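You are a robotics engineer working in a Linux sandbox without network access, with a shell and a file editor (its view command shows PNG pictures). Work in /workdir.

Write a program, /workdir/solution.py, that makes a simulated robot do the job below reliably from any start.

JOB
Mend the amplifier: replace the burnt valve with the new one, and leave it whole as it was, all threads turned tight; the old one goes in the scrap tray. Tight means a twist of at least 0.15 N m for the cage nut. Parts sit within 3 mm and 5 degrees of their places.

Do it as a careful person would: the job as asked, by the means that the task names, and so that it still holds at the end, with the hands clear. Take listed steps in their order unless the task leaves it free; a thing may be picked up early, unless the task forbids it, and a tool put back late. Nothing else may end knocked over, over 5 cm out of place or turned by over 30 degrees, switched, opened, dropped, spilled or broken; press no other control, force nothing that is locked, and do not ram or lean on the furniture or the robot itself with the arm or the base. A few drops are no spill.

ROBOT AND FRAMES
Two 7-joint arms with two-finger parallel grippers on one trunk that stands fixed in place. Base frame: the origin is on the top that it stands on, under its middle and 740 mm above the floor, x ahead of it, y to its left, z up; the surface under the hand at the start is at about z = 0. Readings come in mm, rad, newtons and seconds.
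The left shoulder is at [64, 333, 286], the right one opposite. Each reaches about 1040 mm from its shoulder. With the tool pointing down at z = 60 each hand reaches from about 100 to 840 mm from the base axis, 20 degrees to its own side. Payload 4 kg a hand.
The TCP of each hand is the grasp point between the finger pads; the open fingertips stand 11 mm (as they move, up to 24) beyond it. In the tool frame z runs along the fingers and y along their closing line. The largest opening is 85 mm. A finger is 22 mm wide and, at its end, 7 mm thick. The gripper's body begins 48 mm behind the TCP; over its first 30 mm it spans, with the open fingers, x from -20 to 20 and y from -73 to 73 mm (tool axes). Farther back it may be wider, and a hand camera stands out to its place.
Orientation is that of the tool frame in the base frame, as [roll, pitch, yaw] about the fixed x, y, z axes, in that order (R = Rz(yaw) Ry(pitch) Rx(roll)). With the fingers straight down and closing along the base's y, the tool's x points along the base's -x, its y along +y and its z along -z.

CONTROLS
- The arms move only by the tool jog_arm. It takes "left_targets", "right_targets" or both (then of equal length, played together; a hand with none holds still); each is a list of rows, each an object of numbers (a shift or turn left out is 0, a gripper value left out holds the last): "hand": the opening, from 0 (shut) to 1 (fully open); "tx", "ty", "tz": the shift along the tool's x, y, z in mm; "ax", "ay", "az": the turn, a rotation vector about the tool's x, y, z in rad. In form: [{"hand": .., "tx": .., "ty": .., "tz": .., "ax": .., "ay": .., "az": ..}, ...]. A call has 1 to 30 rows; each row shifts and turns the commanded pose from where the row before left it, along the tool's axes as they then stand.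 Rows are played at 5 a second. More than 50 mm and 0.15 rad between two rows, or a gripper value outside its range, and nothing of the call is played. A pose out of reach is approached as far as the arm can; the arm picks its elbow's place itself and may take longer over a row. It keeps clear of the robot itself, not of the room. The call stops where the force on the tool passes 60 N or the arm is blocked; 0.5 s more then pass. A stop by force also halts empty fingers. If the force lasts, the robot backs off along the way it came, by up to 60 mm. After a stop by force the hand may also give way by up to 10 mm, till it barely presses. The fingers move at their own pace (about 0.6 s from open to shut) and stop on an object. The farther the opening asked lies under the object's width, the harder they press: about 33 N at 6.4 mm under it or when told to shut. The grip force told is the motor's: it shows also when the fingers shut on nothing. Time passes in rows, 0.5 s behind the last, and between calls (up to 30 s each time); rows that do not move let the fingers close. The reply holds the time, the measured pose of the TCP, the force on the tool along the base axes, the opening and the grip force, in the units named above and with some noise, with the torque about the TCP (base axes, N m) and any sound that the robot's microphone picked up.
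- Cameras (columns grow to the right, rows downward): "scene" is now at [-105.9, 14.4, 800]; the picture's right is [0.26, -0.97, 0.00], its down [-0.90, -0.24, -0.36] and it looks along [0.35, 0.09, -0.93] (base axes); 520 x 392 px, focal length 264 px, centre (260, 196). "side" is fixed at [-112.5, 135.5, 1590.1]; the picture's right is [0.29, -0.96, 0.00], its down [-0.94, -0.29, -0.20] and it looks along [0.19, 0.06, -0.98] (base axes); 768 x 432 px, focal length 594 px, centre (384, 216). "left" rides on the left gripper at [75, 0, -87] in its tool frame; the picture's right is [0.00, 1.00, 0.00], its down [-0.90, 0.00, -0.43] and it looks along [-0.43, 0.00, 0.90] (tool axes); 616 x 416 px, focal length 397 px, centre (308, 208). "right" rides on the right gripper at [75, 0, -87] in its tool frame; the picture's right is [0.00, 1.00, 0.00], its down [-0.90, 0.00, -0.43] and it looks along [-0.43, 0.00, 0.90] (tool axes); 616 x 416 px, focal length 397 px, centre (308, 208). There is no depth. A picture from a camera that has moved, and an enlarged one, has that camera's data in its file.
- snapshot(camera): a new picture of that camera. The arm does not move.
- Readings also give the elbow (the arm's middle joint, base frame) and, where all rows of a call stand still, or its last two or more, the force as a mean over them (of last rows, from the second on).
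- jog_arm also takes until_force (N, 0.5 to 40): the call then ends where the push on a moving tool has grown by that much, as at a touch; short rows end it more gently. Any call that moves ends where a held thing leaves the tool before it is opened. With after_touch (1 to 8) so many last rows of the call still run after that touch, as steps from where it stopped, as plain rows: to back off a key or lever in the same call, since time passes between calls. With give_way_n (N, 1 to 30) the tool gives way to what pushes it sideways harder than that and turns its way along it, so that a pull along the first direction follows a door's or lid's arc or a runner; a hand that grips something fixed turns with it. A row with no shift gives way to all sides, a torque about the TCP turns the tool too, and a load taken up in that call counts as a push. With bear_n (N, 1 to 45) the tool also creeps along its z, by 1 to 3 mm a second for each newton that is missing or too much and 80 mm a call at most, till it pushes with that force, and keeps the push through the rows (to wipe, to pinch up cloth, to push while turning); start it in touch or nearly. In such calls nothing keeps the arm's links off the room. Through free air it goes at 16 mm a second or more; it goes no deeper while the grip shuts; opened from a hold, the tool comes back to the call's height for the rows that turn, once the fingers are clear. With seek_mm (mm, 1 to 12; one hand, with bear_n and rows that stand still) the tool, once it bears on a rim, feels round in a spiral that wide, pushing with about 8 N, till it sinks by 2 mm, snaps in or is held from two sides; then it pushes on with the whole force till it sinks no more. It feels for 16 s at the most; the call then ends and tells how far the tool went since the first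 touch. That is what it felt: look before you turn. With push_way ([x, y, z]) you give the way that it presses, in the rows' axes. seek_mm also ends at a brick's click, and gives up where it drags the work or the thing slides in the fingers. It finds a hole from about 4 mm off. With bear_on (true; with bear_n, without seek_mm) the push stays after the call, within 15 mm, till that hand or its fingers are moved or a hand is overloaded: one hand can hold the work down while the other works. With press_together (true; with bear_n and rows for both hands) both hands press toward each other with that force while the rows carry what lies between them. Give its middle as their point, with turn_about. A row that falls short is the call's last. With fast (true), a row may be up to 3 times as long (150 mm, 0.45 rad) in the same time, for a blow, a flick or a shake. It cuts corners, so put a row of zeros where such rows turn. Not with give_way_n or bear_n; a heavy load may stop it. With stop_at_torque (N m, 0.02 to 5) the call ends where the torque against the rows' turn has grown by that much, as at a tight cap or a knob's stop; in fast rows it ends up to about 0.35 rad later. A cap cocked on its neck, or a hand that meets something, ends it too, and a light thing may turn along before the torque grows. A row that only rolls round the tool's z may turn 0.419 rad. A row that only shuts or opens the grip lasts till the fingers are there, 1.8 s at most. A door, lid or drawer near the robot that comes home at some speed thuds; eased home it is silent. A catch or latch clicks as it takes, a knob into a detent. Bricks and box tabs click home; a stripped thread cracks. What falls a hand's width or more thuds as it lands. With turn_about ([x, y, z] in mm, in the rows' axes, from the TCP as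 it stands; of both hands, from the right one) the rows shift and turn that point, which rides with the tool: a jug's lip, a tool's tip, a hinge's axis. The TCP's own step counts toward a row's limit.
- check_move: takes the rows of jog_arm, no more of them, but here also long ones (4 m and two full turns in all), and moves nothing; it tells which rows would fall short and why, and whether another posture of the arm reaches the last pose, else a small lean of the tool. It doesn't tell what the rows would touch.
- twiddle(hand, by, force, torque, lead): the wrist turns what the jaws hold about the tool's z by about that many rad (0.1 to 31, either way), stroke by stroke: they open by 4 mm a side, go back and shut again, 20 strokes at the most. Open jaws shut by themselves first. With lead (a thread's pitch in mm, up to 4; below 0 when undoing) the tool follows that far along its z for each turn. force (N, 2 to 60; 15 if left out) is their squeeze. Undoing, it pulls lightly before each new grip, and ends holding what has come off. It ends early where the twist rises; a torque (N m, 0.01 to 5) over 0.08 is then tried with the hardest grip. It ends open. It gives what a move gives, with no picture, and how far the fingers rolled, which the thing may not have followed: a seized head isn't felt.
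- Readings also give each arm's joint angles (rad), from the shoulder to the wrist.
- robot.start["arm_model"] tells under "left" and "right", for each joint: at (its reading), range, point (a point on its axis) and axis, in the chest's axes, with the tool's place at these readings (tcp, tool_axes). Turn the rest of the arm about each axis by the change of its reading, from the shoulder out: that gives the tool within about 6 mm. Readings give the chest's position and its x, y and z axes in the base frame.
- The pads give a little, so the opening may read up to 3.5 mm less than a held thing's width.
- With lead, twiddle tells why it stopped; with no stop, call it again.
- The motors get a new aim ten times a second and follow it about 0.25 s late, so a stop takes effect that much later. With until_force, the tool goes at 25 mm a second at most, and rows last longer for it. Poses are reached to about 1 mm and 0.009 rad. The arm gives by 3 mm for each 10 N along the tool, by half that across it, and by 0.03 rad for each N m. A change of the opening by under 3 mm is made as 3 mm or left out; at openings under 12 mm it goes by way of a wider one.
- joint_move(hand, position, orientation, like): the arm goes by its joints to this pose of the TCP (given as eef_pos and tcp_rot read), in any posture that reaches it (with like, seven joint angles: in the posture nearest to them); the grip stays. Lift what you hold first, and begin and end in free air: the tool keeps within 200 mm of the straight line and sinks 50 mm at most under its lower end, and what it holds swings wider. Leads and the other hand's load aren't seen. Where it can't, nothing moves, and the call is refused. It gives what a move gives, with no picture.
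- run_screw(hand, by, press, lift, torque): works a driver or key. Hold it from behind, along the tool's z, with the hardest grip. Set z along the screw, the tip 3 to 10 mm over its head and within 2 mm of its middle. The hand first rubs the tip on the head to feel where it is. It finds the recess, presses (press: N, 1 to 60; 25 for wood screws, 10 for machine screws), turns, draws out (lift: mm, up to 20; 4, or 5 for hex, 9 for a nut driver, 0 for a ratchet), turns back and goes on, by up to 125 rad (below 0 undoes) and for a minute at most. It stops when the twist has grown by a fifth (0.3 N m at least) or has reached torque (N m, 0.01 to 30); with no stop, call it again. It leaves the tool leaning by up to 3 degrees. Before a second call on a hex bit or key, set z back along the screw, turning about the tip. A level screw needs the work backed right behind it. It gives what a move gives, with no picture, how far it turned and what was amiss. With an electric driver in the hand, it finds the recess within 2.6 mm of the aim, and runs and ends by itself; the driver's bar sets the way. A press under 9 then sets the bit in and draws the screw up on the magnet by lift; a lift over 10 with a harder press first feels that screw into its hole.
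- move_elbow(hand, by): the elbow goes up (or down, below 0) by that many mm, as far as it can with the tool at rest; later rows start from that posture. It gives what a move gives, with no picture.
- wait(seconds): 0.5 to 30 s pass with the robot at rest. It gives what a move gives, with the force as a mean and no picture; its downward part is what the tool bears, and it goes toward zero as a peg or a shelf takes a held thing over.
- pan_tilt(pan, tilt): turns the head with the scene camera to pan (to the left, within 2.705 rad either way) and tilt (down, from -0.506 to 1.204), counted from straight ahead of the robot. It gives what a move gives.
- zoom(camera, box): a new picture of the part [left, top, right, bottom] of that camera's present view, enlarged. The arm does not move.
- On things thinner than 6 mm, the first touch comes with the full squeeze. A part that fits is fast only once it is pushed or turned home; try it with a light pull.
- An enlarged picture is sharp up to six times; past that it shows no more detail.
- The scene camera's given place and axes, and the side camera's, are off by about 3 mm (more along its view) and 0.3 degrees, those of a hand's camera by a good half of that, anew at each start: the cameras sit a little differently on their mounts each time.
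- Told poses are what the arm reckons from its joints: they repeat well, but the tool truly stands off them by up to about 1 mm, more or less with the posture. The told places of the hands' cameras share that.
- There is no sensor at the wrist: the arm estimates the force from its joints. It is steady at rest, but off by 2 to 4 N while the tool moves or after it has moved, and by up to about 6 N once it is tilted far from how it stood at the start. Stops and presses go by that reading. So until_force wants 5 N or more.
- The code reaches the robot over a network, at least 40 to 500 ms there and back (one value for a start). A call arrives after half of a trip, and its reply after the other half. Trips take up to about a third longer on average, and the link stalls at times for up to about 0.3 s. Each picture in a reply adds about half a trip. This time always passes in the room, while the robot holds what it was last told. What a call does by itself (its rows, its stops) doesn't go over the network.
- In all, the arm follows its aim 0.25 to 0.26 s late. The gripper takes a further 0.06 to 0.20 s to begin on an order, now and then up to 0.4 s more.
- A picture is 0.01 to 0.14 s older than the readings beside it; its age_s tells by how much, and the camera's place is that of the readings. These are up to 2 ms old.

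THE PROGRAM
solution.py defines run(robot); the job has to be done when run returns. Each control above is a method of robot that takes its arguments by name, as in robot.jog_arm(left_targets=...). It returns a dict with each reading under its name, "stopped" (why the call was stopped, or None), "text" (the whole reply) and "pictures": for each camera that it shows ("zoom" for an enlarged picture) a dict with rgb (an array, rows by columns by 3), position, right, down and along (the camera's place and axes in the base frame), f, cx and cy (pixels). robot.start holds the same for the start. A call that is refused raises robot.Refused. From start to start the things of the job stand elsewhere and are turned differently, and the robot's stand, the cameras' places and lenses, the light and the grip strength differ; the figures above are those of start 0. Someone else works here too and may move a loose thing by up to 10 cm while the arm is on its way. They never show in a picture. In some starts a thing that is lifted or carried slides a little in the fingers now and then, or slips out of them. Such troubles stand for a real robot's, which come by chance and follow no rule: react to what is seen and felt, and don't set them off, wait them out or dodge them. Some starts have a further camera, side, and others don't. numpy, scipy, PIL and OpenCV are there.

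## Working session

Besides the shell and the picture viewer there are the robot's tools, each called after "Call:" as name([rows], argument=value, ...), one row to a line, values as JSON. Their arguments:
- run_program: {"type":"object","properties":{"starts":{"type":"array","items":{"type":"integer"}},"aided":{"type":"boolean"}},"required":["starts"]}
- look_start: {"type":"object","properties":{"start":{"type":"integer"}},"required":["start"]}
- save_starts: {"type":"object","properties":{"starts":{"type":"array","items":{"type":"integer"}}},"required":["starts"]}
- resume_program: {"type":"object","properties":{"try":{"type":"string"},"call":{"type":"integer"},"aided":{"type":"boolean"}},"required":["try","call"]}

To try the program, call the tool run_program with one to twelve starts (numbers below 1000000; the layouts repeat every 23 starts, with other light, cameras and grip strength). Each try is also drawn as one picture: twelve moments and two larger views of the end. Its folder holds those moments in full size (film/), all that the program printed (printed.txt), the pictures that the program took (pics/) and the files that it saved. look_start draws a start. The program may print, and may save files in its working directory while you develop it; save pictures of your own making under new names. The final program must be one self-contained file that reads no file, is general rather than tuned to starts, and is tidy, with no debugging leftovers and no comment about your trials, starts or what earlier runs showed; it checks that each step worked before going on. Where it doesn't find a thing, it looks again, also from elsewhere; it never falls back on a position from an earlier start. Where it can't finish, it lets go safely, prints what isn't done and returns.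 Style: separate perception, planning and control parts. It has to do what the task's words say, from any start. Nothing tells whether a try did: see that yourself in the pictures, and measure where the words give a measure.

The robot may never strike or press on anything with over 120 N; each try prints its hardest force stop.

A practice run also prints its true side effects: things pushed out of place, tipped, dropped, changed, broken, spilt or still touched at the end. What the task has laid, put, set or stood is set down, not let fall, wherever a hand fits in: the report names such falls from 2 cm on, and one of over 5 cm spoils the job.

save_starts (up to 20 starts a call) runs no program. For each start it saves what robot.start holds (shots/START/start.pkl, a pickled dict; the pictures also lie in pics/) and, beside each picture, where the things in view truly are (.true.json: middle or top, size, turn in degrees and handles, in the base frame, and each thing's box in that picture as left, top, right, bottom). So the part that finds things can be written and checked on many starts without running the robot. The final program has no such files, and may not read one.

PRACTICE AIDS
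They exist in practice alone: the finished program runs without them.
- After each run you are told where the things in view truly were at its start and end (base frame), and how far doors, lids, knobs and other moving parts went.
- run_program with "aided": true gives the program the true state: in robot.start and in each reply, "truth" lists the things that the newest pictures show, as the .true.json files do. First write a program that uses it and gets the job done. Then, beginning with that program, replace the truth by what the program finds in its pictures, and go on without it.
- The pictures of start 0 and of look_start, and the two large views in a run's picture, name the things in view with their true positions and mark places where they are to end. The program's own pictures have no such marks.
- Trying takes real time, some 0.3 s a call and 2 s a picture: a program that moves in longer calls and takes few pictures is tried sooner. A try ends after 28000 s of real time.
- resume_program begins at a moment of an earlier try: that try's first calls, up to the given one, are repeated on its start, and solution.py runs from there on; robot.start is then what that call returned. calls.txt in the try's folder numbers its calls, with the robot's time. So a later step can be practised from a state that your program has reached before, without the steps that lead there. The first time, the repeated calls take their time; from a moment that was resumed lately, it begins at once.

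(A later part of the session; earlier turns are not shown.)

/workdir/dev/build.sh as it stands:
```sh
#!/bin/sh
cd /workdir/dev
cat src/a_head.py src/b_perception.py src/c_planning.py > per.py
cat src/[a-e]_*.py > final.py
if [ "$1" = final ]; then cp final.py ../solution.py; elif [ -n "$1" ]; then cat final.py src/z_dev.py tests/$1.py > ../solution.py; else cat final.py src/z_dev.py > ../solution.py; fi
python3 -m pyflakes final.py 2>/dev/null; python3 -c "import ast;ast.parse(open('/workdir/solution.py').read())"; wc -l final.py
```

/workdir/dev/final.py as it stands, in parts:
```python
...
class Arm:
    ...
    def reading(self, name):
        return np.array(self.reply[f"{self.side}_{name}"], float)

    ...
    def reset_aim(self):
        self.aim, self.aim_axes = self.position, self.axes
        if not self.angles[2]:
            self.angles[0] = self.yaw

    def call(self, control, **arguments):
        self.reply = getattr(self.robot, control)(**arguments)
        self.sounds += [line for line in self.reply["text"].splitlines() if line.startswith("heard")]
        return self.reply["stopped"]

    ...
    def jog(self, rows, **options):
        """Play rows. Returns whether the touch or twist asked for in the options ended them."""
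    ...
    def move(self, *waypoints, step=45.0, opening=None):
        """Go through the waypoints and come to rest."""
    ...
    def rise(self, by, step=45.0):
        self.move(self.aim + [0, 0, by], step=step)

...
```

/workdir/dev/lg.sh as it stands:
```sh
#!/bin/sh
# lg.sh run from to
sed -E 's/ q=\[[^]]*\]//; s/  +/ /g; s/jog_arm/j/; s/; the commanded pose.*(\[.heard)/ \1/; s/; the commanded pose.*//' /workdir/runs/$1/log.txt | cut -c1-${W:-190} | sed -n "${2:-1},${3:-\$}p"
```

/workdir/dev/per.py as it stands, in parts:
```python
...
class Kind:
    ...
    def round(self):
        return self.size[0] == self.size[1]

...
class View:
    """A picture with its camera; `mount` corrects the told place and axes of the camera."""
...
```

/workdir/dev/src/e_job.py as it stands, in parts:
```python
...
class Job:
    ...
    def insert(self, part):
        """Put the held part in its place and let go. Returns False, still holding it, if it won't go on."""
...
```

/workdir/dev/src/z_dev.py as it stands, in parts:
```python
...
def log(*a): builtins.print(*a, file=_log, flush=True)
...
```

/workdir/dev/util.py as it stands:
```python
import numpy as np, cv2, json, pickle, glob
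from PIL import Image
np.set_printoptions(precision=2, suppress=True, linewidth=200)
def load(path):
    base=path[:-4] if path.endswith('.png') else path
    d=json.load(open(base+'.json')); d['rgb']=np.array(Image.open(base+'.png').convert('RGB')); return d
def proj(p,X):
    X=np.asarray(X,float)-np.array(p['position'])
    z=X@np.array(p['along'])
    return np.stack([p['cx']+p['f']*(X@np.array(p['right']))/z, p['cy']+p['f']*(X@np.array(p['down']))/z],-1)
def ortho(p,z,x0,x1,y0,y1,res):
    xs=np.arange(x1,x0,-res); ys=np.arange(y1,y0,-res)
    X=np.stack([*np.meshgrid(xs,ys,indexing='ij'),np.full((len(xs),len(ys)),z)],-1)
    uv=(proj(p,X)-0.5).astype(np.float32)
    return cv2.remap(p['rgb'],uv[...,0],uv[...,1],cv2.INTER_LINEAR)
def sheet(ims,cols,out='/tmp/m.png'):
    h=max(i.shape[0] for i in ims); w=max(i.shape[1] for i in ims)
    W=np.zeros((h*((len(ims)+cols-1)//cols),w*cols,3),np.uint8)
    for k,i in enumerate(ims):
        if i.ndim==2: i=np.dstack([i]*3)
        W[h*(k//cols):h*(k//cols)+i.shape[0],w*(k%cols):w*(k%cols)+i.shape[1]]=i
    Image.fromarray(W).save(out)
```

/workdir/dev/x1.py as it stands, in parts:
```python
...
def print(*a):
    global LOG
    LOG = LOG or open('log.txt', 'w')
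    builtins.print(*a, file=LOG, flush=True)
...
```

```bash
cd /workdir/dev; cat > seg.sh <<'EOF'
#!/bin/sh
# seg.sh run pattern count [nth] [filter-out regex]
n=$(grep -nE "$2" /workdir/runs/$1/log.txt | sed -n "${4:-1}p" | cut -d: -f1)
[ -z "$n" ] && { echo no match; exit; }
./lg.sh $1 $n | grep -vE "${5:-check_move|snapshot}" | head -${3:-30}
EOF
chmod +x seg.sh; W=170 ./seg.sh 043_start9 "CALL pick_up .<clamp \[" 34
```

```text
CALL pick_up (<clamp [ 400.2 -328.9 0. 90. ] lean=0>)
 #239 [515.9] j 13 p=[ 299.6 -148.9 330.1] F=[0.6 1.5 2.4] Mz=0.24 w=0.0 g=22.7 
 #240 [516.8] move_elbow 0['hand', 'by'] p=[ 299.5 -148.8 330.1] F=[0.7 1.5 2.4] Mz=0.25 w=0.0 g=22.4 ['right hand out of reach, approached as far as the arm can: row 1']
 #241 [522.1] joint_move 0['hand', 'position', 'like', 'orientation'] p=[ 300. -150.1 330.2] F=[ 0.5 -2.9 0.3] Mz=-0.03 w=0.0 g=23.0 
CALL find (<clamp [ 400.2 -328.9 0. 90. ] lean=0>)
 #243 [525.2] j 12 p=[ 400.1 -329.2 120. ] F=[ 1.5 -2.2 1.3] Mz=0.01 w=84.9 g=0.0 
FIT locate pic40 clamp_shape (12, 6.00) d=[-0.1 0.2 0. -0. ] -> [ 400. -328.8 0. 90. ] s=0.93 truth-fit=[ 1. -1.2 -0. ] tilt 0
CALL reach_for (<clamp [ 400. -328.8 0. 90. ] lean=0>, ())
 #246 [528.2] j 6 p=[ 400. -328.9 65.3] F=[ 2.6 -1.9 1.1] Mz=0.17 w=28.5 g=0.1 
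RET reach_for Grasp[90. 0. 6.8 28. 34.8 0. 0. 12. ] 
FIT locate pic41 clamp_shape (12, 6.00) d=[ 0.2 -0.3 0. -0. ] -> [ 400.2 -329.1 0. 90. ] s=0.83 truth-fit=[ 0.8 -0.9 -0. ] tilt 0
 #248 [530.0] j 3 p=[ 400.8 -329.1 60.2] F=[ 3.2 -2.1 2.9] Mz=0.12 w=28.5 g=0.0 
 #249 [531.2] j 3 p=[ 399.8 -328.9 60.5] F=[ 4.2 -1.1 3.4] Mz=0.08 w=28.5 g=0.1 
 #250 [532.4] j 3 p=[ 400.9 -328.9 59.5] F=[ 4.1 -1.8 3. ] Mz=0.05 w=28.5 g=0.1 
 #251 [534.2] j 6['until_force'] p=[ 400.6 -329.2 29.9] F=[2.6 0. 0.3] Mz=0.17 w=28.5 g=0.1 
FIT locate pic42 clamp_shape (3, 3.00) d=[ 0.1 -0.7 0. -0. ] -> [ 400.3 -329.7 0. 90. ] s=0.62 truth-fit=[ 0.7 -0.3 -0. ] tilt 0
CALL take_hold (<clamp [ 400.3 -329.7 0. 90. ] lean=0>, 6.80)
 #253 [535.8] j 1 p=[ 400.2 -329.4 30.3] F=[ 2. -0.4 0.3] Mz=0.19 w=6.8 g=37.7 
RET take_hold True held=[ 400.3 -329.7 0. 90. ] lever=[-0.3 0.1 17.3]
FIT locate pic43 clamp_shape (3, 3.00) d=[-0.6 0.4 0. 0.1] -> [ 399.8 -329.4 0. 90.1] s=0.38 truth-fit=[ 1.2 -0.6 -0. ] tilt 0
 #255 [537.4] j 1 p=[ 400.2 -329.4 30.2] F=[ 2.2 -0.6 -0.7] Mz=0.17 w=27.9 g=0.0 
 #256 [539.0] j 5 p=[ 400.1 -329.3 90.4] F=[ 1.8 -1.7 -0.7] Mz=0.04 w=27.9 g=0.0 
CALL find (<clamp [ 400.3 -329.7 0. 90. ] lean=None>)
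 #258 [541.5] j 9 p=[ 400.1 -303.9 289. ] F=[ 0.8 -1.7 1. ] Mz=0.14 w=85.2 g=0.0 
CALL sightings (<clamp [ 400.3 -329.7 0. 90. ] lean=None>)
REC pic44 clamp -> [ 399.4 -328.7 0. 90. ] s=1.00 m=92 lean=0 truth-fit=[ 1.6 -1.3 -0. ] tilt 0
RET sightings (([ 399.4 -328.7 0. 90. ] s=1.00, 0)) 
CALL identify (<clamp [ 399.4 -328.7 0. 90. ] lean=0>)
 #261 [548.5] j 7 p=[ 399. -329.8 120.8] F=[ 1.4 -0.1 1. ] Mz=0.12 w=85.2 g=0.0 
REC pic45 clamp -> [ 399.7 -328.9 0. 90. ] s=0.92 m=78 lean=0 truth-fit=[ 1.3 -1.1 -0. ] tilt 0
RET identify True 
CALL reach_for (<clamp [ 399.7 -328.9 0. 90. ] lean=0>, (Grasp[90. 0. 6.8 28. 34.8 0. 0. 12. ]))
 #264 [553.1] j 6 p=[ 400.3 -328.4 64.9] F=[ 1.6 -0.3 2.6] Mz=0.14 w=27.6 g=0.1 
RET reach_for Grasp[90. 0. 6.8 28. 35.1 0. 0. -3. ] 
```

```bash
cd /workdir/dev; cat > stats.py <<'EOF'
import sys,re,glob,collections,numpy as np
S=collections.defaultdict(list)
for pre in sys.argv[1:]:
  for f in glob.glob(f'../runs/{pre}*/log.txt'):
    last='';call=''
    for l in open(f):
        if l.startswith('CALL'): call=l.split()[1]
        if l.startswith('RET take_hold'): call='after_grip'
        if l.startswith('RET set_down'): call='after_set'
        m=re.match(r'FIT (\w+) pic\d+ (\w+) \(([\d.]+),.* s=([\d.]+)(?: truth-fit=\[(.*)\])?',l)
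        if m:
            e=np.linalg.norm(np.array(m[5].split(),float)) if m[5] else 0
            if e<6: S[(m[2],m[1],m[3],call)].append(float(m[4]))
for k in sorted(S):
    v=np.array(S[k]); 
    if len(v)>4: print(*k,len(v),np.percentile(v,[0,5,25,50]).round(2))
EOF
python3 stats.py 037 039 043
```

```text
cage_shape locate 12 find 22 [0.81 0.82 0.91 0.95]
cage_shape locate 12 reach_for 28 [0.65 0.7  0.77 0.8 ]
cage_shape locate 3 after_grip 28 [0.37 0.41 0.59 0.74]
cage_shape locate 3 reach_for 28 [0.48 0.54 0.61 0.69]
cage_shape locate 6 after_set 27 [0.68 0.7  0.8  0.83]
cage_shape locate_height 12 enter 42 [0.28 0.43 0.61 0.67]
cage_shape locate_height 12 set_down 29 [0.25 0.26 0.56 0.7 ]
cage_shape locate_height 3 check_home 21 [0.46 0.62 0.76 0.79]
cap_shape locate 12 find 41 [0.96 0.98 1.   1.  ]
cap_shape locate 12 reach_for 45 [0.94 0.98 1.   1.  ]
cap_shape locate 3 after_grip 44 [0.56 0.66 0.77 0.83]
cap_shape locate 3 reach_for 44 [0.67 0.86 0.98 1.  ]
cap_shape locate 6 after_set 54 [0.98 0.98 1.   1.  ]
cap_shape locate_height 12 enter 87 [0.56 0.61 0.71 0.77]
cap_shape locate_height 12 set_down 55 [0.69 0.72 0.77 0.83]
chassis_shape locate 8 enter 152 [0.27 0.42 0.57 0.66]
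chassis_shape locate 8 pull_out 137 [0.48 0.59 0.65 0.68]
chassis_shape locate 8 screw_down 85 [0.37 0.4  0.42 0.48]
chassis_shape locate 8 unscrew 62 [0.37 0.41 0.42 0.46]
clamp_shape locate 12 find 23 [0.8  0.85 0.9  0.97]
clamp_shape locate 12 reach_for 30 [0.54 0.66 0.78 0.88]
clamp_shape locate 3 after_grip 29 [0.36 0.38 0.49 0.58]
clamp_shape locate 3 reach_for 29 [0.52 0.55 0.62 0.78]
clamp_shape locate 6 after_set 23 [0.74 0.76 0.82 0.91]
clamp_shape locate_height 12 enter 42 [0.53 0.57 0.62 0.64]
clamp_shape locate_height 12 set_down 23 [0.28 0.37 0.54 0.63]
clamp_shape locate_height 3 check_home 21 [0.7  0.74 0.83 0.9 ]
closed_amplifier_shape locate 91.00  76 [0.37 0.38 0.47 0.59]
closed_cage_shape locate 25 measure_amplifier 31 [0.45 0.52 0.66 0.81]
nut_shape locate 12 find 42 [0.86 0.92 0.96 0.99]
nut_shape locate 12 reach_for 43 [0.82 0.86 0.92 0.96]
nut_shape locate 3 after_grip 43 [0.83 0.85 0.9  0.93]
nut_shape locate 3 reach_for 43 [0.88 0.9  0.94 0.96]
nut_shape locate 6 after_set 62 [0.79 0.81 0.86 0.9 ]
nut_shape locate_height 12 enter 84 [0.75 0.81 0.88 0.9 ]
nut_shape locate_height 12 set_down 62 [0.38 0.47 0.82 0.88]
nut_shape locate_height 3 screw_down 85 [0.68 0.74 0.79 0.82]
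shape locate 12 reach_for 11 [0.37 0.38 0.42 0.47]
stand_shape locate 42.00  117 [0.44 0.56 0.62 0.92]
tray_shape locate 10 go_over_tray 24 [0.44 0.61 0.68 0.74]
tray_shape locate 20 go_over_tray 24 [0.65 0.65 0.73 0.77]
tray_shape locate 56.00  43 [0.42 0.5  0.68 0.9 ]
valve_shape locate 12 find 24 [0.85 0.85 0.93 0.96]
valve_shape locate 12 reach_for 24 [0.72 0.77 0.86 0.92]
valve_shape locate 3 after_grip 24 [0.73 0.74 0.8  0.83]
valve_shape locate 3 reach_for 24 [0.7  0.73 0.77 0.84]
valve_shape locate 45 find 31 [0.53 0.78 0.83 0.88]
valve_shape locate_height 12 enter 48 [0.7  0.73 0.82 0.87]
valve_shape locate_height 3 check_home 22 [0.7  0.77 0.86 0.92]
```

```bash
cd /workdir/dev; W=200 ./seg.sh 043_start0 "TEST drop" 62 1 "check_move|snapshot|CALL sightings|RET sightings \(\)|CALL find|CALL identify"
```

```text
TEST drop cage off row 11 at [379.7 11.4 285.9] []
RAISE set_down Dropped 
CALL note_drop (<cage [142.4 107.1 55. 92. ] lean=0>)
CALL pick_up (<cage [380. 11.7 0. 90.7] lean=None>)
 #127 [361.3] j 5 p=[379.8 37. 290.4] F=[ 0.5 -0.4 -0.1] Mz=0.11 w=85.1 g=0.1 
REC pic17 cage -> [ 455. 66.4 -106.5 -79.7] s=0.81 m=54 lean=(np.float64(0.85967061405536), np.float64(-89.3939394763517)) truth-fit=[-66. -11.4 106.5] tilt 90
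RET sightings (([ 455. 66.4 -106.5 -79.7] s=0.81, (0.86, -89.39))) 
 #130 [372.6] j 6 p=[455. 66.4 213.9] F=[-0.9 -0.6 1.5] Mz=0.18 w=85.1 g=0.0 
REC pic18 cage -> [ 454.5 65.7 -107.3 -79.7] s=0.74 m=44 lean=(np.float64(0.6164107217398005), np.float64(-89.32088817206603)) truth-fit=[-65.5 -10.7 107.3] tilt 90
RET identify True 
CALL reach_for (<cage [ 454.5 65.7 -107.3 -79.7] lean=(np.float64(0.6164107217398005), np.float64(-89.32088817206603))>, ())
 #133 [380.5] j 19 p=[454.2 65.9 70.7] F=[-0.8 0.3 -0.1] Mz=0.16 w=85.1 g=0.0 
RET reach_for Grasp[10.3 0. 70. 85. 79.8 0. 0. 9.6] 
 #134 [382.0] j 3 p=[454.4 65.5 66.3] F=[-0.9 -0.3 0.6] Mz=0.19 w=85.1 g=0.1 
 #135 [384.3] j 7['until_force'] p=[454.7 65.8 35.9] F=[0.1 0.2 1.1] Mz=0.18 w=85.1 g=0.1 
CALL take_hold (<cage [ 454.5 65.7 -107.3 -79.7] lean=(np.float64(0.6164107217398005), np.float64(-89.32088817206603))>, 70.00)
 #136 [386.2] j 1 p=[454.5 65.4 36.6] F=[-1. -0.6 0.3] Mz=0.27 w=69.7 g=32.8 
RET take_hold True held=[ 454.5 65.7 -107.3 -79.7] lever=[ 0. -0.3 4.4]
 #137 [390.3] j 16 p=[455.1 65.5 173.6] F=[-0.5 -0.7 -3.6] Mz=0.23 w=69.7 g=32.4 
CALL set_right (<cage [ 454.5 65.7 -107.3 -79.7] lean=0>, <cage [ 454.5 65.7 -107.3 -79.7] lean=(np.float64(0.6164107217398005), np.float64(-89.32088817206603)
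CALL set_down (<cage [ 454.5 65.7 -107.3 -79.7] lean=0>, 0)
 #139 [393.2] j 8 p=[485. -30. 173.4] F=[ 0.6 -0.4 -3.2] Mz=0.15 w=69.7 g=32.4 
FIT locate_height pic19 cage_shape (12, 4) d=[ 0. -0. -5.9 -0. ] -> [485. -29.8 23.6 -89.7] s=0.45 truth-fit=[-67. -1.2 103.4] tilt 86
 #141 [397.0] j 11['until_force'] p=[485.6 -29.7 141.3] F=[ 0.2 0.1 -1.5] Mz=0.1 w=69.7 g=32.8 
 #142 [398.8] j 5 p=[485.4 -30.6 171.8] F=[-0.1 -0.9 -3.5] Mz=0.1 w=69.7 g=32.7 
CALL parking_pose (cage)
RET parking_pose [395. 20. 0. 90.] held=[485.4 -30.4 22. 90.3] lever=[ 0. -0.2 10.3]
 #143 [401.5] j 8 p=[394.7 19.3 179.6] F=[ 0.1 -0.2 -3.1] Mz=0.17 w=69.7 g=32.6 
FIT locate_height pic20 cage_shape (12, 4) d=[ 0. 0. 0.3 -0. ] -> [394.7 19.6 30.1 90.1] s=0.49 truth-fit=[-66.7 -0.6 101.9] tilt 86
 #145 [405.9] j 13['until_force'] p=[394.8 20.1 143. ] F=[ 0.1 -0.9 -2.8] Mz=0.13 w=69.7 g=32.4 stopped in row 13 (right hand): the force on the tool changed by as much as was asked
 #146 [407.6] j 1 p=[394.9 19.6 143.3] F=[-0.1 -0.7 0.2] Mz=0.01 w=82.4 g=0.1 
 #147 [409.4] j 5 p=[394.8 19.9 183.3] F=[ 0. -0.3 0.5] Mz=0.05 w=82.4 g=0.0 
RET set_down True 
 #149 [414.0] j 17 p=[394.6 20.3 239.7] F=[ 0.2 -0.6 1.6] Mz=0.07 w=85.1 g=0.1 
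FIT locate pic21 cage_shape (12, 6.00) d=[-7.9 3.9 -0. 2.3] -> [386.8 24.2 -0. 92.5] s=0.22 truth-fit=[-61.8 4.8 -10. ] tilt 160
 #152 [417.1] j 6 p=[394.7 45.5 289.7] F=[ 0. -1.8 -0.9] Mz=0.08 w=85.1 g=0.1 
 #155 [428.8] j 13 p=[420.1 19.5 290.3] F=[ 0.5 -0.2 0.2] Mz=0.2 w=85.1 g=0.0 
 #158 [440.2] j 13 p=[450. 110.5 299.8] F=[-0.3 -0.1 0.2] Mz=0.18 w=85.1 g=0.0 
 #161 [450.0] j 9 p=[ 470.2 -110.3 300.1] F=[-0.1 -0.7 1. ] Mz=0.2 w=85.1 g=0.1 
 #164 [460.6] j 12 p=[188.9 49.9 300.1] F=[ 0.6 0. -0.5] Mz=0.15 w=85.1 g=0.1 
RET sightings (([312.4 21.1 -0. 93. ] s=0.54, 0)) 
 #167 [472.1] j 8 p=[313.3 21.3 239.9] F=[-0.1 -1.5 0.8] Mz=0.31 w=85.1 g=0.0 
RET identify True 
CALL reach_for (<cage [302.4 3.3 -0. 91.9] lean=0>, ())
 #170 [475.8] j 5 p=[302.2 3.5 249.6] F=[0.5 0.5 0.5] Mz=0.19 w=18.4 g=0.0 
 #171 [479.3] j 7['until_force'] p=[302.5 3.5 185. ] F=[-0.8 0.1 0.6] Mz=0.13 w=18.4 g=0.0 
RET reach_for Grasp[91.9 0. 8.8 18.8 11.5 0. 0. 11.5] 
FIT locate pic28 cage_shape (12, 6.00) d=[ 8.5 2.1 0. -3. ] -> [310.9 5.5 -0. 88.9] s=0.32 truth-fit=[ 14.1 23.5 -10. ] tilt 160
 #173 [481.9] j 5 p=[302.4 3.6 245.6] F=[-1. -0.1 0.7] Mz=0.18 w=18.4 g=0.0 
 #175 [484.1] j 5 p=[302.6 28.1 289.7] F=[-1.1 -1.1 2. ] Mz=0.09 w=85.1 g=0.0 
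REC pic29 cage -> [299.6 77.3 -0. 92. ] s=0.61 m=14 lean=0 truth-fit=[ 25.4 -48.3 -10. ] tilt 160
RET sightings (([299.6 77.3 -0. 92. ] s=0.61, 0)) 
 #178 [494.9] j 6 p=[298.8 77.3 240. ] F=[ 0.6 -0.9 0.7] Mz=0.25 w=85.1 g=0.0 
RET identify True 
CALL reach_for (<cage [301. 62.2 -0. 91.4] lean=0>, (Grasp[91.9 0. 8.8 18.8 11.5 0. 0. 11.5]))
 #181 [499.6] j 6 p=[301.7 62.2 185.1] F=[ 0.4 -0.9 1.8] Mz=0.11 w=18.4 g=0.0 
RET reach_for Grasp[91.4 0. 8.8 18.8 12. 0. 0. -3. ] 
FIT locate pic31 cage_shape (12, 6.00) d=[ 1.3 -13.2 -0. 0.7] -> [302.3 49. -0. 92.1] s=0.53 truth-fit=[ 22.7 -20. -10. ] tilt 160
 #183 [501.8] j 3 p=[302.3 49.1 180.1] F=[-0.3 -0.6 1.5] Mz=0.07 w=18.4 g=0.1 
 #184 [503.3] j 3 p=[302.3 49.2 180. ] F=[-0.3 -0.5 1.5] Mz=0.07 w=18.4 g=0.0 
 #185 [504.8] j 3 p=[302.3 49.1 179.9] F=[-0.6 -0.9 1. ] Mz=0.06 w=18.4 g=0.0 
 #186 [506.9] j 6['until_force'] p=[302.1 49. 150.2] F=[-0.4 -1.1 1. ] Mz=0.31 w=18.4 g=0.0 
```

View /workdir/runs/043_start0/film.png

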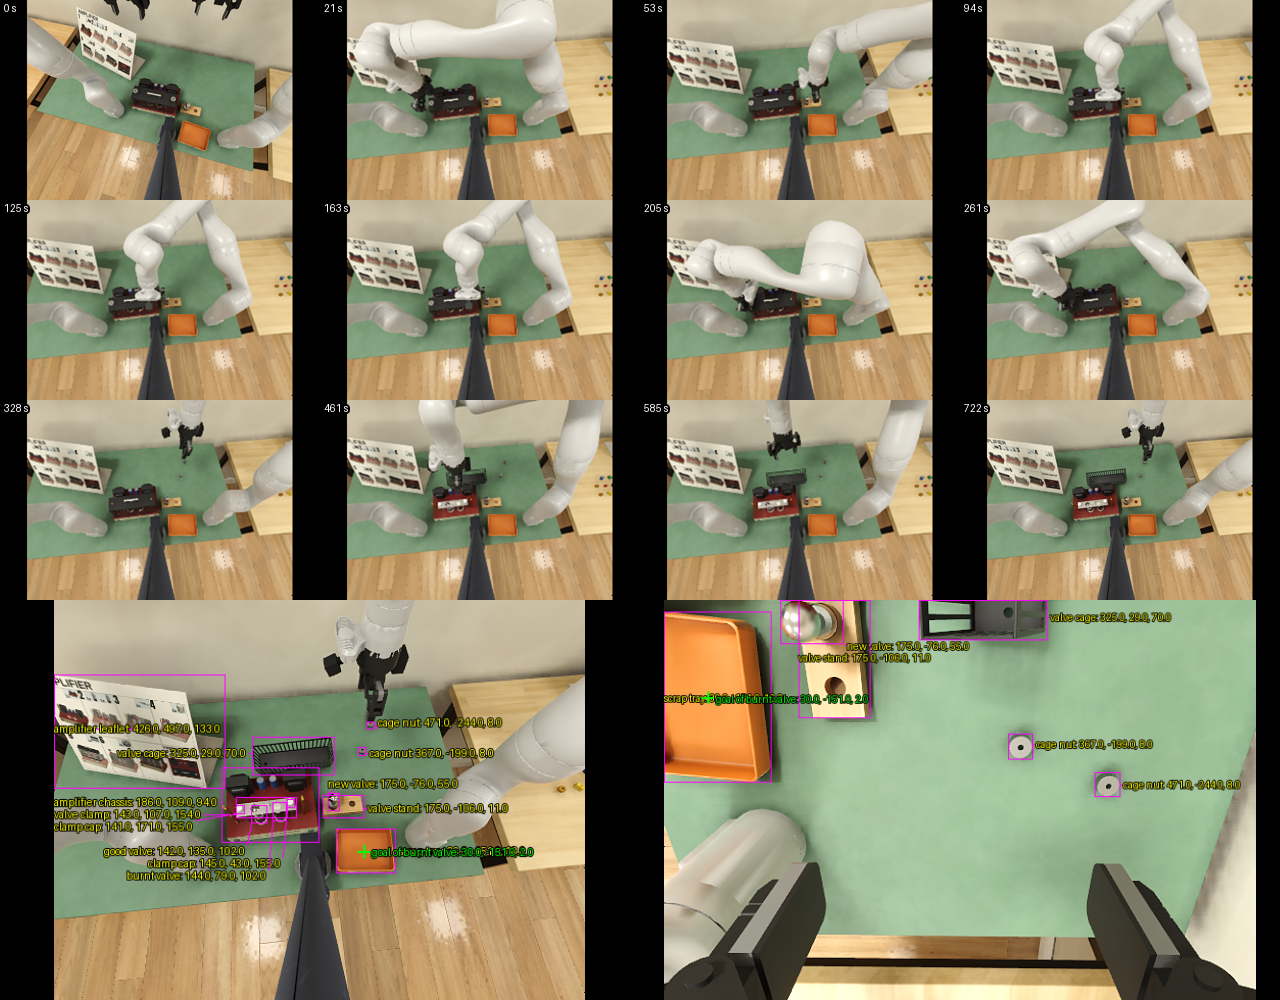

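```bash
cd /workdir/dev; grep -n "jog_arm" ../runs/043_start0/calls.txt | sed -n '1p'; sed -n '134,142p' ../runs/043_start0/calls.txt | cut -c1-150; cat > tests/cage.py <<'EOF'


def _test(robot):
    job = Job(robot); arm = job.arm
    arm.angles[0] = 10; arm.reset_aim()
    def tell(what):
        arm.call('wait', seconds=1.0)
        r = robot.snapshot(camera='scene')
        t = [t for t in r['truth'] if t['name'] == 'valve cage' and 'centre' in t]
        print(what, 'w', arm.width, 'g', arm.reading('finger_force'), 'M', np.round(arm.reading('moment'), 2).tolist(), 'F', arm.reading('ft_force'), 'tilt', t[0]['tilt'] if t else None, t[0]['centre'] if t else None)
    tell('start')
    w = arm.width
    arm.jog([{'hand': (w - 2.5) / 85}]); tell('relaxed')
    arm.rise(137, step=10); tell('lifted')
    arm.jog([{'hand': 0}]); tell('shut')
    arm.jog([{'hand': (w - 1.5) / 85}]); tell('relaxed more')
    arm.move([*arm.aim, arm.angles[0], -25]); tell('tilted')
    arm.jog([{'hand': 0}]); tell('shut')
    arm.jog([{'hand': (w - 0.5) / 85}]); tell('relaxed yet more')
_run = _test
EOF
./build.sh cage
```

```text
1:1 1.3 s jog_arm
134 382.0 s jog_arm
135 384.3 s jog_arm
136 386.2 s jog_arm
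137 390.3 s jog_arm
138 390.7 s check_move
139 393.2 s jog_arm
140 393.5 s snapshot
141 397.0 s jog_arm
142 398.8 s jog_arm
1731 final.py
```

Call:
resume_program(try="043_start0", call=136, aided=true)

```text
start 0: the program ran to its end; ended at 422 s after 23 calls; force stops 0; side effects: none; picture: runs/044_start0/film.png
truly, at the start (base frame, mm): amplifier chassis middle [186.0, 109.0, 94.0], turned -88.0 degrees; valve cage middle [143.0, 107.0, 128.0], turned -88.0 degrees; new valve middle [175.0, -76.0, 55.0], turned -180.0 degrees; cage nut middle [139.0, 203.0, 184.0], turned -88.0 degrees; cage nut middle [146.0, 11.0, 184.0], turned -88.0 degrees; scrap tray top [30.0, -151.0, 2.0], turned -95.0 degrees
truly, at the end (base frame, mm): amplifier chassis middle [186.0, 109.0, 94.0], turned -88.0 degrees; valve clamp middle [143.0, 107.0, 154.0], turned -88.0 degrees; valve cage middle [388.0, 58.0, 73.0], turned -81.0 degrees; good valve middle [142.0, 135.0, 102.0], turned -88.0 degrees; new valve middle [175.0, -76.0, 55.0], turned -180.0 degrees; clamp cap middle [141.0, 171.0, 155.0], turned -88.0 degrees; clamp cap middle [145.0, 43.0, 155.0], turned -88.0 degrees; cage nut middle [367.0, -199.0, 8.0], turned 127.0 degrees; cage nut middle [471.0, -244.0, 8.0], turned 20.0 degrees; burnt valve middle [144.0, 79.0, 102.0], turned -88.0 degrees; scrap tray top [30.0, -151.0, 2.0], turned -95.0 degrees; valve stand middle [175.0, -106.0, 11.0], turned -90.0 degrees; amplifier leaflet middle [426.0, 497.0, 133.0], turned -105.0 degrees
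start w 69.7 g 33.2 M [-0.53, 0.06, 0.05] F [-0.4  1.   0.1] tilt 90 [389.0, 54.0, 34.0]
relaxed w 69.7 g 20.3 M [0.21, 0.18, 0.16] F [-0.3  0.1  0.8] tilt 90 [389.0, 54.0, 34.0]
lifted w 69.7 g 20.2 M [-0.13, 0.04, 0.1] F [-0.6  0.2 -2.5] tilt 5 [442.0, 63.0, 103.0]
shut w 69.7 g 32.5 M [-0.1, 0.0, 0.11] F [-0.7  0.3 -2.8] tilt 5 [442.0, 63.0, 104.0]
relaxed more w 69.7 g 19.3 M [0.02, -0.01, 0.08] F [-0.6 -0.4  1.2] tilt 5 [442.0, 64.0, 104.0]
tilted w 69.7 g 19.4 M [0.13, -0.04, 0.04] F [-0.1 -1.2 -3.1] tilt 27 [417.0, 59.0, 114.0]
shut w 69.7 g 32.3 M [0.08, 0.04, 0.0] F [ 0.1 -0.9 -3.5] tilt 27 [417.0, 60.0, 114.0]
relaxed yet more w 69.1 g 0.1 M [0.0, 0.13, 0.04] F [ 0.3 -0.3  0.5] tilt 0 [388.0, 58.0, 73.0]
```

```bash
cd /workdir/dev; cat > /tmp/t.py <<'EOF'
import sys; sys.path.insert(0,'/workdir/dev')
from util import *
from per import *
d=load('../runs/043_start9/s045'); v=View(d,np.array(d['mount']))
t=[t for t in d['truth'] if t['name']=='valve clamp'][0]; print(t)
c=np.array([399.7,-328.9])
ims=[cv2.resize(ortho(d,z,c[0]-30,c[0]+30,c[1]-45,c[1]+45,0.15),None,fx=1,fy=1) for z in (3,22)]
d2=load('../runs/043_start9/s041')
ims+= [ortho(d2,z,c[0]-30,c[0]+30,c[1]-45,c[1]+45,0.15) for z in (3,22)]
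sheet(ims,2)
EOF
python3 /tmp/t.py; W=200 ./seg.sh 043_start4 "TEST drop clamp" 14 1 "check_move|snapshot|CALL sightings|RET sightings \(\)|CALL find"; W=200 ./seg.sh 043_start6 "TEST drop" 18 1 "check_move|snapshot|CALL sightings|RET sightings \(\)|CALL find"
```

```text
{'name': 'valve clamp', 'centre': [401.0, -330.0, 11.0], 'size': [152.0, 34.0, 22.0], 'yaw': -90.0, 'tilt': 0, 'foot_top_z': [0.0, 22.0]}
TEST drop clamp off row 1 at [227. 61.3 234.7] ['heard: pop', 'heard: pop']
RAISE set_down Dropped 
CALL note_drop (<clamp [193.8 138.8 143. 94.1] lean=0>)
CALL pick_up (<clamp [227.2 61.4 0. 93.1] lean=None>)
 #220 [469.6] j 6 p=[227.3 86.2 289.4] F=[-0.7 -0.1 -0.1] Mz=0.15 w=85.1 g=0.1 
RET sightings (([237.8 130.2 -0. 101. ] s=0.54, 0)) 
CALL identify (<clamp [237.8 130.2 -0. 101. ] lean=0>)
RET identify False 
 #223 [478.0] j 13 p=[252.1 62.1 290.3] F=[-0.8 1.2 0. ] Mz=0.03 w=85.1 g=0.0 
RET sightings (([220.3 145.9 -0. 100.9] s=0.57, 0)) 
CALL identify (<clamp [220.3 145.9 -0. 100.9] lean=0>)
RET identify False 
 #226 [486.1] j 13 p=[190.3 49.7 299.6] F=[1.6 1.3 0. ] Mz=0.07 w=85.1 g=0.0 
 #229 [493.0] j 9 p=[198.7 249. 299.8] F=[-0.5 -0.6 -0.7] Mz=-0.03 w=85.1 g=0.1 
TEST drop cage off row 10 at [420. 7.6 286.8] []
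RAISE set_down Dropped 
CALL note_drop (<cage [195.4 117.7 55. 112. ] lean=0>)
CALL pick_up (<cage [420.1 7.5 0. 95.3] lean=None>)
 #132 [355.7] j 5 p=[419.9 32.2 289.7] F=[-0.7 0. -0.3] Mz=0.08 w=85.1 g=0.0 
REC pic17 cage -> [ 591.9 79.1 -105.3 -89.2] s=0.76 m=49 lean=(np.float64(0.04738700701248354), np.float64(-89.60388272702718)) truth-fit=[-66.9 -0.1 105.3] tilt 90
RET sightings (([ 591.9 79.1 -105.3 -89.2] s=0.76, (0.05, -89.60))) 
CALL identify (<cage [ 591.9 79.1 -105.3 -89.2] lean=(np.float64(0.04738700701248354), np.float64(-89.60388272702718))>)
RET identify False 
 #135 [367.8] j 13 p=[445.1 7.6 290.2] F=[0.1 0.3 0.8] Mz=0.05 w=85.1 g=0.1 
 #138 [380.1] j 13 p=[449.8 109.5 300.7] F=[-0.3 0.1 0.7] Mz=0.01 w=85.1 g=0.0 
REC pic19 cage -> [ 592.2 79.4 -104.7 -89.3] s=0.78 m=58 lean=(np.float64(-0.1338733948363543), np.float64(-89.47258551975716)) truth-fit=[-67.2 -0.4 104.7] tilt 90
RET sightings (([ 592.2 79.4 -104.7 -89.3] s=0.78, (-0.13, -89.47))) 
CALL identify (<cage [ 592.2 79.4 -104.7 -89.3] lean=(np.float64(-0.1338733948363543), np.float64(-89.47258551975716))>)
RET identify False 
 #141 [391.3] j 9 p=[ 470.8 -109.6 299.6] F=[0.5 0.8 1. ] Mz=0.05 w=85.1 g=0.1 
 #144 [401.9] j 12 p=[189.4 49.3 299.1] F=[0.1 0.5 0.3] Mz=0.04 w=85.1 g=0.0 
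 #147 [413.5] j 9 p=[ 190.2 -149.4 299.3] F=[ 0.1 0.9 -0.3] Mz=0.05 w=85.1 g=0.1 
```

View /tmp/m.png

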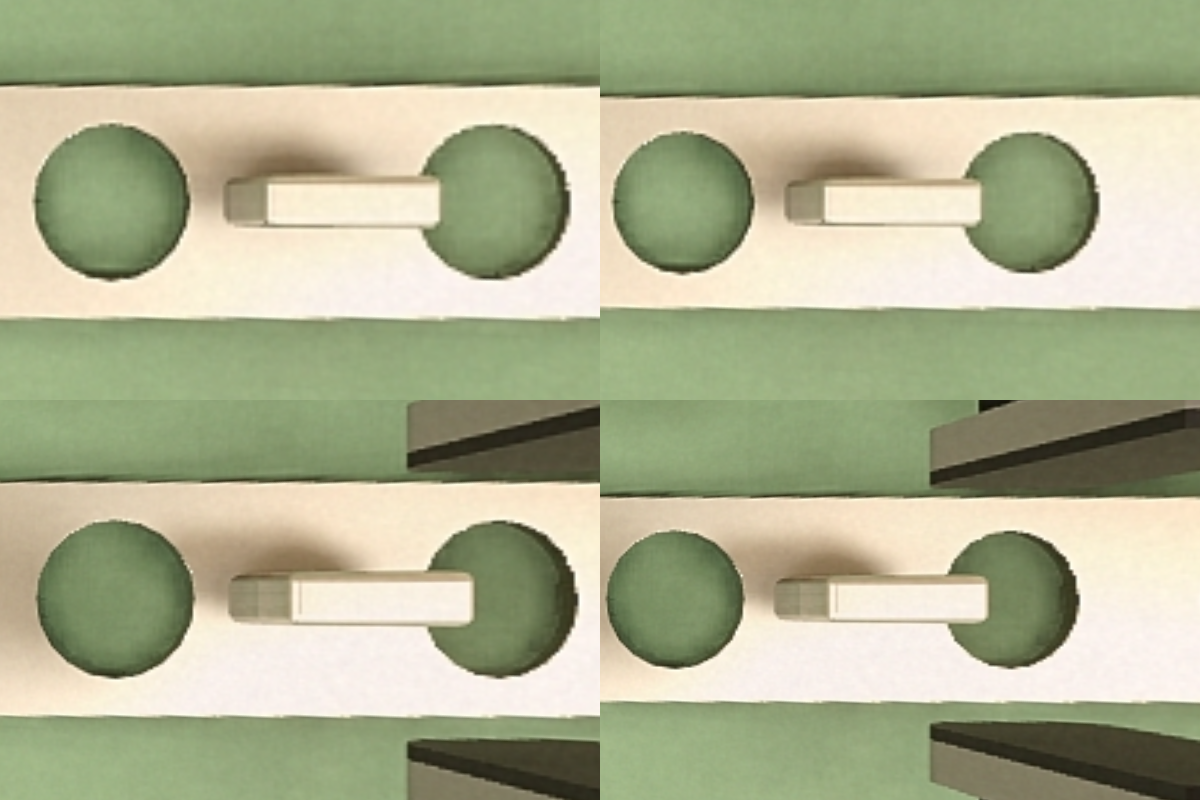

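```bash
cd /workdir/dev; n=$(grep -n "held thing left" ../runs/043_start3/log.txt | head -1 | cut -d: -f1); W=190 ./lg.sh 043_start3 $((n-8)) | grep -vE "check_move|snapshot|CALL sightings|RET sightings \(\)|CALL find|CALL identify| zoom " | head -52
```

```text
FIT locate_height pic78 valve_shape (12, 4) d=[ 0. -0. 4.8 -0. ] -> [174.4 135.2 103.6 119.5] s=0.37 truth-fit=[ 1.6 -11.2 -39.6] tilt 18
 #413 [918.8] j 3 p=[175.2 134.5 172.8] F=[-1.2 -2.2 0.7] Mz=-0.08 w=24.8 g=39.0 
 #414 [920.4] j 3 p=[173.6 130.3 178. ] F=[ 0.2 -1.2 -1.5] Mz=-0.03 w=24.8 g=38.6 
 #415 [921.8] j 3 p=[173.6 131. 177.8] F=[ 0.9 -2.2 -0.8] Mz=-0.04 w=24.8 g=38.7 
 #416 [924.3] j 28['until_force'] p=[173.3 132.9 172.4] F=[-1. -0.6 1.8] Mz=-0.02 w=24.8 g=38.7 stopped in row 8 (right hand): the force on the tool changed by as much as was asked
FIT locate_height pic79 valve_shape (12, 4) d=[ 0. -0. -0.7 0. ] -> [173. 133.6 98.4 119.6] s=0.48 truth-fit=[ 1. -10.6 -34.4] tilt 16
 #418 [926.4] j 3 p=[174.3 130.6 173.4] F=[-0.1 -2.5 0.2] Mz=0.04 w=0.0 g=31.3 stopped in row 3 (right hand): the held thing left the tool
 #419 [927.9] wait 0['seconds'] p=[174.3 130.6 173.4] F=[-0.1 -2.6 0.3] Mz=0.04 w=0.0 g=30.6 
RAISE enter Dropped 
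CALL note_drop (<valve [319.1 -94.9 10. 120.4] lean=0>)
 #420 [929.8] j 5 p=[173.4 130.8 187.6] F=[-1.2 -1.4 -0.5] Mz=-0.02 w=46.5 g=0.0 
FIT locate pic80 chassis_shape (8, 2) d=[-0.9 -0.1 -0. -0.3] -> [173.6 158.5 -0. 88.6] s=0.53 
FIT locate_height pic80 valve_shape (3, 13) d=[ 0. 0. -7.9 -0. ] -> [174. 130.6 49.1 89. ] s=0.32 truth-fit=[-120. 32.4 -57.1] tilt 92
CALL pick_up (<valve [174. 131.3 0. 119.5] lean=None>)
RET identify False 
 #423 [933.2] j 7 p=[174.4 155.5 289.5] F=[-0.3 -1.8 0.8] Mz=-0.14 w=85.0 g=0.1 
REC pic81 valve -> [ 156.3 -101.7 -0. -24.4] s=0.80 m=44 lean=90 truth-fit=[-6.3 5.7 -4. ] tilt 92
REC pic81 valve -> [ 62.2 170. -0. 40.9] s=0.76 m=38 lean=90 truth-fit=[-8.2 -7. -8. ] tilt 92
REC pic81 valve -> [122. -30.2 0. 71.7] s=0.61 m=16 lean=90 truth-fit=[ 28. -65.8 -4. ] tilt 92
REC pic81 valve -> [ 62.2 170. -0. 40.8] s=0.74 m=36 lean=90 truth-fit=[-8.2 -7. -8. ] tilt 92
REC pic81 valve -> [144.9 -49.1 0. -18.3] s=0.62 m=18 lean=90 truth-fit=[ 5.1 -46.9 -4. ] tilt 92
REC pic81 valve -> [175.1 189. 55. 0. ] s=0.73 m=28 lean=0 truth-fit=[ 0.9 -3. 2. ] tilt 0
REC pic81 valve -> [257.6 163.5 122. 269.8] s=0.43 m=-10 lean=90 truth-fit=[-81.6 22.5 -65. ] tilt 0
REC pic81 valve -> [366.6 227.8 -0. 80.7] s=0.75 m=26 lean=90 truth-fit=[-190.6 -41.8 57. ] tilt 0
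REC pic81 valve -> [257.6 163.5 122. 269.8] s=0.43 m=-10 lean=90 truth-fit=[-81.6 22.5 -65. ] tilt 0
REC pic81 valve -> [311.3 242. 122. 79.3] s=0.54 m=4 lean=90 truth-fit=[-135.3 -56. -65. ] tilt 0
REC pic81 valve -> [261.2 228.1 122. 178.3] s=0.42 m=-9 lean=90 truth-fit=[-85.2 -42.1 -65. ] tilt 0
REC pic82 valve -> [ 157.1 -101.4 -0. -23.7] s=0.59 m=14 lean=90 truth-fit=[-7.1 5.4 -4. ] tilt 92
REC pic83 valve -> [ 62.3 169.9 -0. 41.5] s=0.66 m=24 lean=90 truth-fit=[-8.3 -6.9 -8. ] tilt 92
REC pic84 valve -> [ 62.3 169.9 -0. 41.5] s=0.66 m=24 lean=90 truth-fit=[-8.3 -6.9 -8. ] tilt 92
REC pic85 valve -> [174.9 185.5 55. -0. ] s=0.77 m=32 lean=0 truth-fit=[1.1 0.5 2. ] tilt 0
RET sightings (([174.9 185.5 55. -0. ] s=0.77, 0), ([ 62.3 169.9 -0. 41.5] s=0.66, 90)) 
RET identify False 
 #430 [995.9] j 12 p=[ 61.9 170. 162.9] F=[ 1.2 -0.5 2.2] Mz=-0.02 w=85.0 g=0.0 
REC pic86 valve -> [ 61.3 170.4 -0. 41.4] s=0.69 m=28 lean=90 truth-fit=[-7.3 -7.4 -8. ] tilt 92
RET identify True 
CALL reach_for (<valve [ 61.3 170.4 -0. 41.4] lean=90>, ())
 #433 [1000.9] j 7 p=[ 61.4 170.6 60.9] F=[-0.7 -0.5 0.8] Mz=-0.11 w=39.2 g=0.1 
RET reach_for Grasp[41.4 0. 29. 39. 13.2 0. 90. -7.5] 
FIT locate pic87 shape (12, 15) d=[ 0.3 -0.4 -0. 0.2] -> [ 61.6 170. -0. 41.6] s=0.50 
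 #435 [1003.9] j 6 p=[ 61.7 170.5 121. ] F=[ 0.7 -2.4 0.5] Mz=-0.14 w=39.2 g=0.1 
 #437 [1006.2] j 5 p=[ 61.4 170.7 162.7] F=[-0.4 -1.5 0.7] Mz=-0.01 w=85.0 g=0.2 
REC pic88 valve -> [ 61.4 170.3 -0. 41.6] s=0.64 m=20 lean=90 truth-fit=[-7.4 -7.3 -8. ] tilt 92
 #440 [1015.1] j 29 p=[ 61.1 170. 162.8] F=[-1.1 -1.2 0.5] Mz=-0.01 w=85.0 g=0.0 
REC pic89 valve -> [ 52.1 163.3 -0. 42. ] s=0.57 m=10 lean=90 truth-fit=[ 1.9 -0.3 -8. ] tilt 92
RET identify False 
 #444 [1023.2] j 23 p=[149.7 195.8 290.2] F=[-0.3 -2.5 1. ] Mz=-0.09 w=85.0 g=0.1 
REC pic90 valve -> [ 156.2 -102.1 -0. -23.2] s=0.74 m=36 lean=90 truth-fit=[-6.2 6.1 -4. ] tilt 92
REC pic90 valve -> [ 111.9 -166.6 -0. -24.7] s=0.61 m=16 lean=90 truth-fit=[38.1 70.6 -4. ] tilt 92
REC pic90 valve -> [ 62.2 170.3 -0. 42.3] s=0.70 m=30 lean=90 truth-fit=[-8.2 -7.3 -8. ] tilt 92
REC pic90 valve -> [136.6 -87.8 -0. 155.7] s=0.72 m=32 lean=90 truth-fit=[13.4 -8.2 -4. ] tilt 92
REC pic90 valve -> [175. 185.1 55. 0. ] s=0.88 m=46 lean=0 truth-fit=[1. 0.9 2. ] tilt 0
```

```bash
cd /workdir/dev; n=$(grep -n "CALL put_in .<valve" ../runs/043_start3/log.txt | head -1 | cut -d: -f1); W=170 ./lg.sh 043_start3 $n | grep -vE "check_move|snapshot|CALL sightings|RET sightings \(\)|CALL find|CALL identify| zoom " | sed -n '12,52p'
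```

```text
 #285 [714.5] j 3 p=[318.8 -95.2 113.4] F=[ 0.5 -0.8 1.4] Mz=0.15 w=46.5 g=0.1 
 #286 [716.0] j 3 p=[319.9 -94.6 112.9] F=[-0.6 -1.5 0.4] Mz=0.09 w=46.5 g=0.1 
 #287 [717.5] j 3 p=[319.9 -94.6 112.9] F=[-0.6 -1.4 0.5] Mz=0.08 w=46.5 g=0.1 
 #288 [719.5] j 6['until_force'] p=[318.5 -94.5 82.7] F=[-0.9 -2.1 2.8] Mz=0.13 w=46.5 g=0.0 
 #289 [721.1] j 3 p=[319.6 -94.7 83.2] F=[-1.4 -2. 2.2] Mz=0.06 w=46.5 g=0.1 
FIT locate pic51 valve_shape (3, 0) d=[-0.6 -0.2 -0. 0. ] -> [318.7 -95. 10. 120.4] s=0.75 truth-fit=[ 0.3 -0. 0. ] tilt 0
CALL take_hold (<valve [318.7 -95. 10. 120.4] lean=0>, 29)
 #291 [723.9] j 1 p=[319.7 -94.7 83.3] F=[-1.2 -2. 2.3] Mz=0.06 w=28.3 g=38.7 
RET take_hold True held=[318.7 -95. 10. 120.4] lever=[-0.3 -0.9 18.3]
FIT locate pic52 valve_shape (3, 0) d=[ 0.4 0. -0. 0. ] -> [319.1 -94.9 10. 120.4] s=0.80 truth-fit=[ 0.9 -0.1 0. ] tilt 1
 #293 [726.5] j 5 p=[319.9 -94.7 113.2] F=[-2. -1.8 -0.6] Mz=-0.2 w=26.9 g=38.7 
RET pick_up held=[319.3 -94.9 39.9 120.4] lever=[-0.3 -0.5 18.3]
CALL enter (<valve [319.1 -94.9 10. 120.4] lean=0>)
 #294 [730.8] j 17 p=[175. 130.2 218.6] F=[ 0.4 -2.8 0.7] Mz=0.02 w=25.9 g=38.5 
FIT locate pic53 chassis_shape (8, 2) d=[-0.7 -0.4 -0. -0.2] -> [173.8 158.2 -0. 88.8] s=0.62 
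FIT locate_height pic53 valve_shape (12, 4) d=[0. 0. 2.5 0. ] -> [174.5 130. 147.8 119.4] s=0.50 truth-fit=[ 1.5 -0. -32.8] tilt 1
FIT locate pic53 socket_shape (3) d=[ 0. -0.4 -0. 0. ] -> [174. 130.2 57. 89. ] s=0.83 
 #296 [734.9] j 14['until_force'] p=[174.4 131.2 167.5] F=[-0.6 -0.7 -3.1] Mz=-0.11 w=25.9 g=38.2 stopped in row 13 (right hand): the force on the tool changed by as much
 #297 [736.4] j 3 p=[175.5 130.3 173.4] F=[-1.3 -1.3 0.1] Mz=-0.08 w=25.9 g=38.7 
 #298 [738.0] j 3 p=[174.6 130. 173.2] F=[-1.5 -2.6 0.4] Mz=-0.08 w=25.9 g=38.6 
 #299 [740.7] j 26['until_force'] p=[174.4 130.5 165. ] F=[ 0. -2.6 0.4] Mz=0.03 w=25.9 g=38.6 stopped in row 9 (right hand): the force on the tool changed by as much as 
FIT locate_height pic54 valve_shape (12, 4) d=[ 0. 0. 2.6 -0. ] -> [173.9 130.3 94.3 119.3] s=0.38 truth-fit=[ 1.1 0.7 -32.3] tilt 0
 #301 [743.0] j 3 p=[174.3 130.5 165. ] F=[ 0.1 -2.4 -3. ] Mz=0.03 w=25.9 g=38.7 
 #302 [744.5] j 3 p=[174.1 130.1 171.2] F=[ 0.6 -2.3 0.5] Mz=-0.11 w=25.9 g=39.1 
 #303 [745.9] j 3 p=[174.8 130.1 170.7] F=[ 0.1 -2.4 1.4] Mz=-0.06 w=25.9 g=38.9 
 #304 [748.5] j 25['until_force'] p=[174.7 131. 164.6] F=[-0.7 -0.4 -2.1] Mz=-0.03 w=25.9 g=38.6 stopped in row 8 (right hand): the force on the tool changed by as much a
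FIT locate_height pic55 valve_shape (12, 4) d=[ 0. -0. 2.5 0. ] -> [174.1 130.9 93.8 119.3] s=0.47 truth-fit=[ 0.9 0.1 -32.8] tilt 1
 #306 [750.8] j 3 p=[174.5 130.3 166.1] F=[-0.5 -0.7 -3.4] Mz=-0.11 w=25.9 g=38.4 
 #307 [752.3] j 3 p=[177.1 130.4 172.4] F=[ 0.7 -2.5 3.6] Mz=-0.02 w=25.9 g=39.5 
 #308 [753.8] j 3 p=[175.9 130.3 172.6] F=[ 1.2 -3.3 5.7] Mz=-0.07 w=25.9 g=38.3 
 #309 [755.3] j 3 p=[176.1 130.6 172.6] F=[ 0.4 -4. 8.1] Mz=-0.06 w=25.9 g=38.2 
 #310 [757.3] j 26['until_force'] p=[175.7 131.2 172.4] F=[-1. -2. 1.7] Mz=0.04 w=25.9 g=38.9 stopped in row 6 (right hand): the force on the tool changed by as much as w
FIT locate_height pic56 valve_shape (12, 4) d=[-0. 0. 3.8 -0. ] -> [175.2 131.1 102.9 119.4] s=0.48 truth-fit=[ 0.8 -1.1 -34.9] tilt 2
 #312 [759.6] j 3 p=[175.6 130.2 173.3] F=[-0.9 -2.1 0. ] Mz=-0.04 w=25.9 g=38.7 
 #313 [761.1] j 3 p=[174.8 131.3 178. ] F=[-0.9 -1.7 1.1] Mz=-0.02 w=25.9 g=38.5 
 #314 [763.7] j 28['until_force'] p=[174.7 132.7 172.3] F=[-0.4 -2.3 2.1] Mz=-0.05 w=25.9 g=38.5 stopped in row 9 (right hand): the force on the tool changed by as much a
FIT locate_height pic57 valve_shape (12, 4) d=[ -0. 0. -10.1 -0. ] -> [174.2 132.4 88.9 119.3] s=0.30 truth-fit=[ 0.8 -1.4 -20.9] tilt 4
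 #316 [766.0] j 3 p=[174.7 131.8 173.3] F=[-0.4 -2.8 1.5] Mz=-0.02 w=25.9 g=38.3 
 #317 [767.5] j 3 p=[173.6 131.6 178.4] F=[-0.5 -3. -1.9] Mz=-0.16 w=25.9 g=38.5 
 #318 [770.0] j 29['until_force'] p=[173.4 132.6 172.3] F=[-0.6 -1.6 1.5] Mz=0.02 w=25.9 g=38.6 stopped in row 8 (right hand): the force on the tool changed by as much as
FIT locate_height pic58 valve_shape (12, 4) d=[ -0. 0. -13. -0.] -> [172.9 132.3 86. 119.4] s=0.33 truth-fit=[ 1.1 -2.3 -18. ] tilt 4
```

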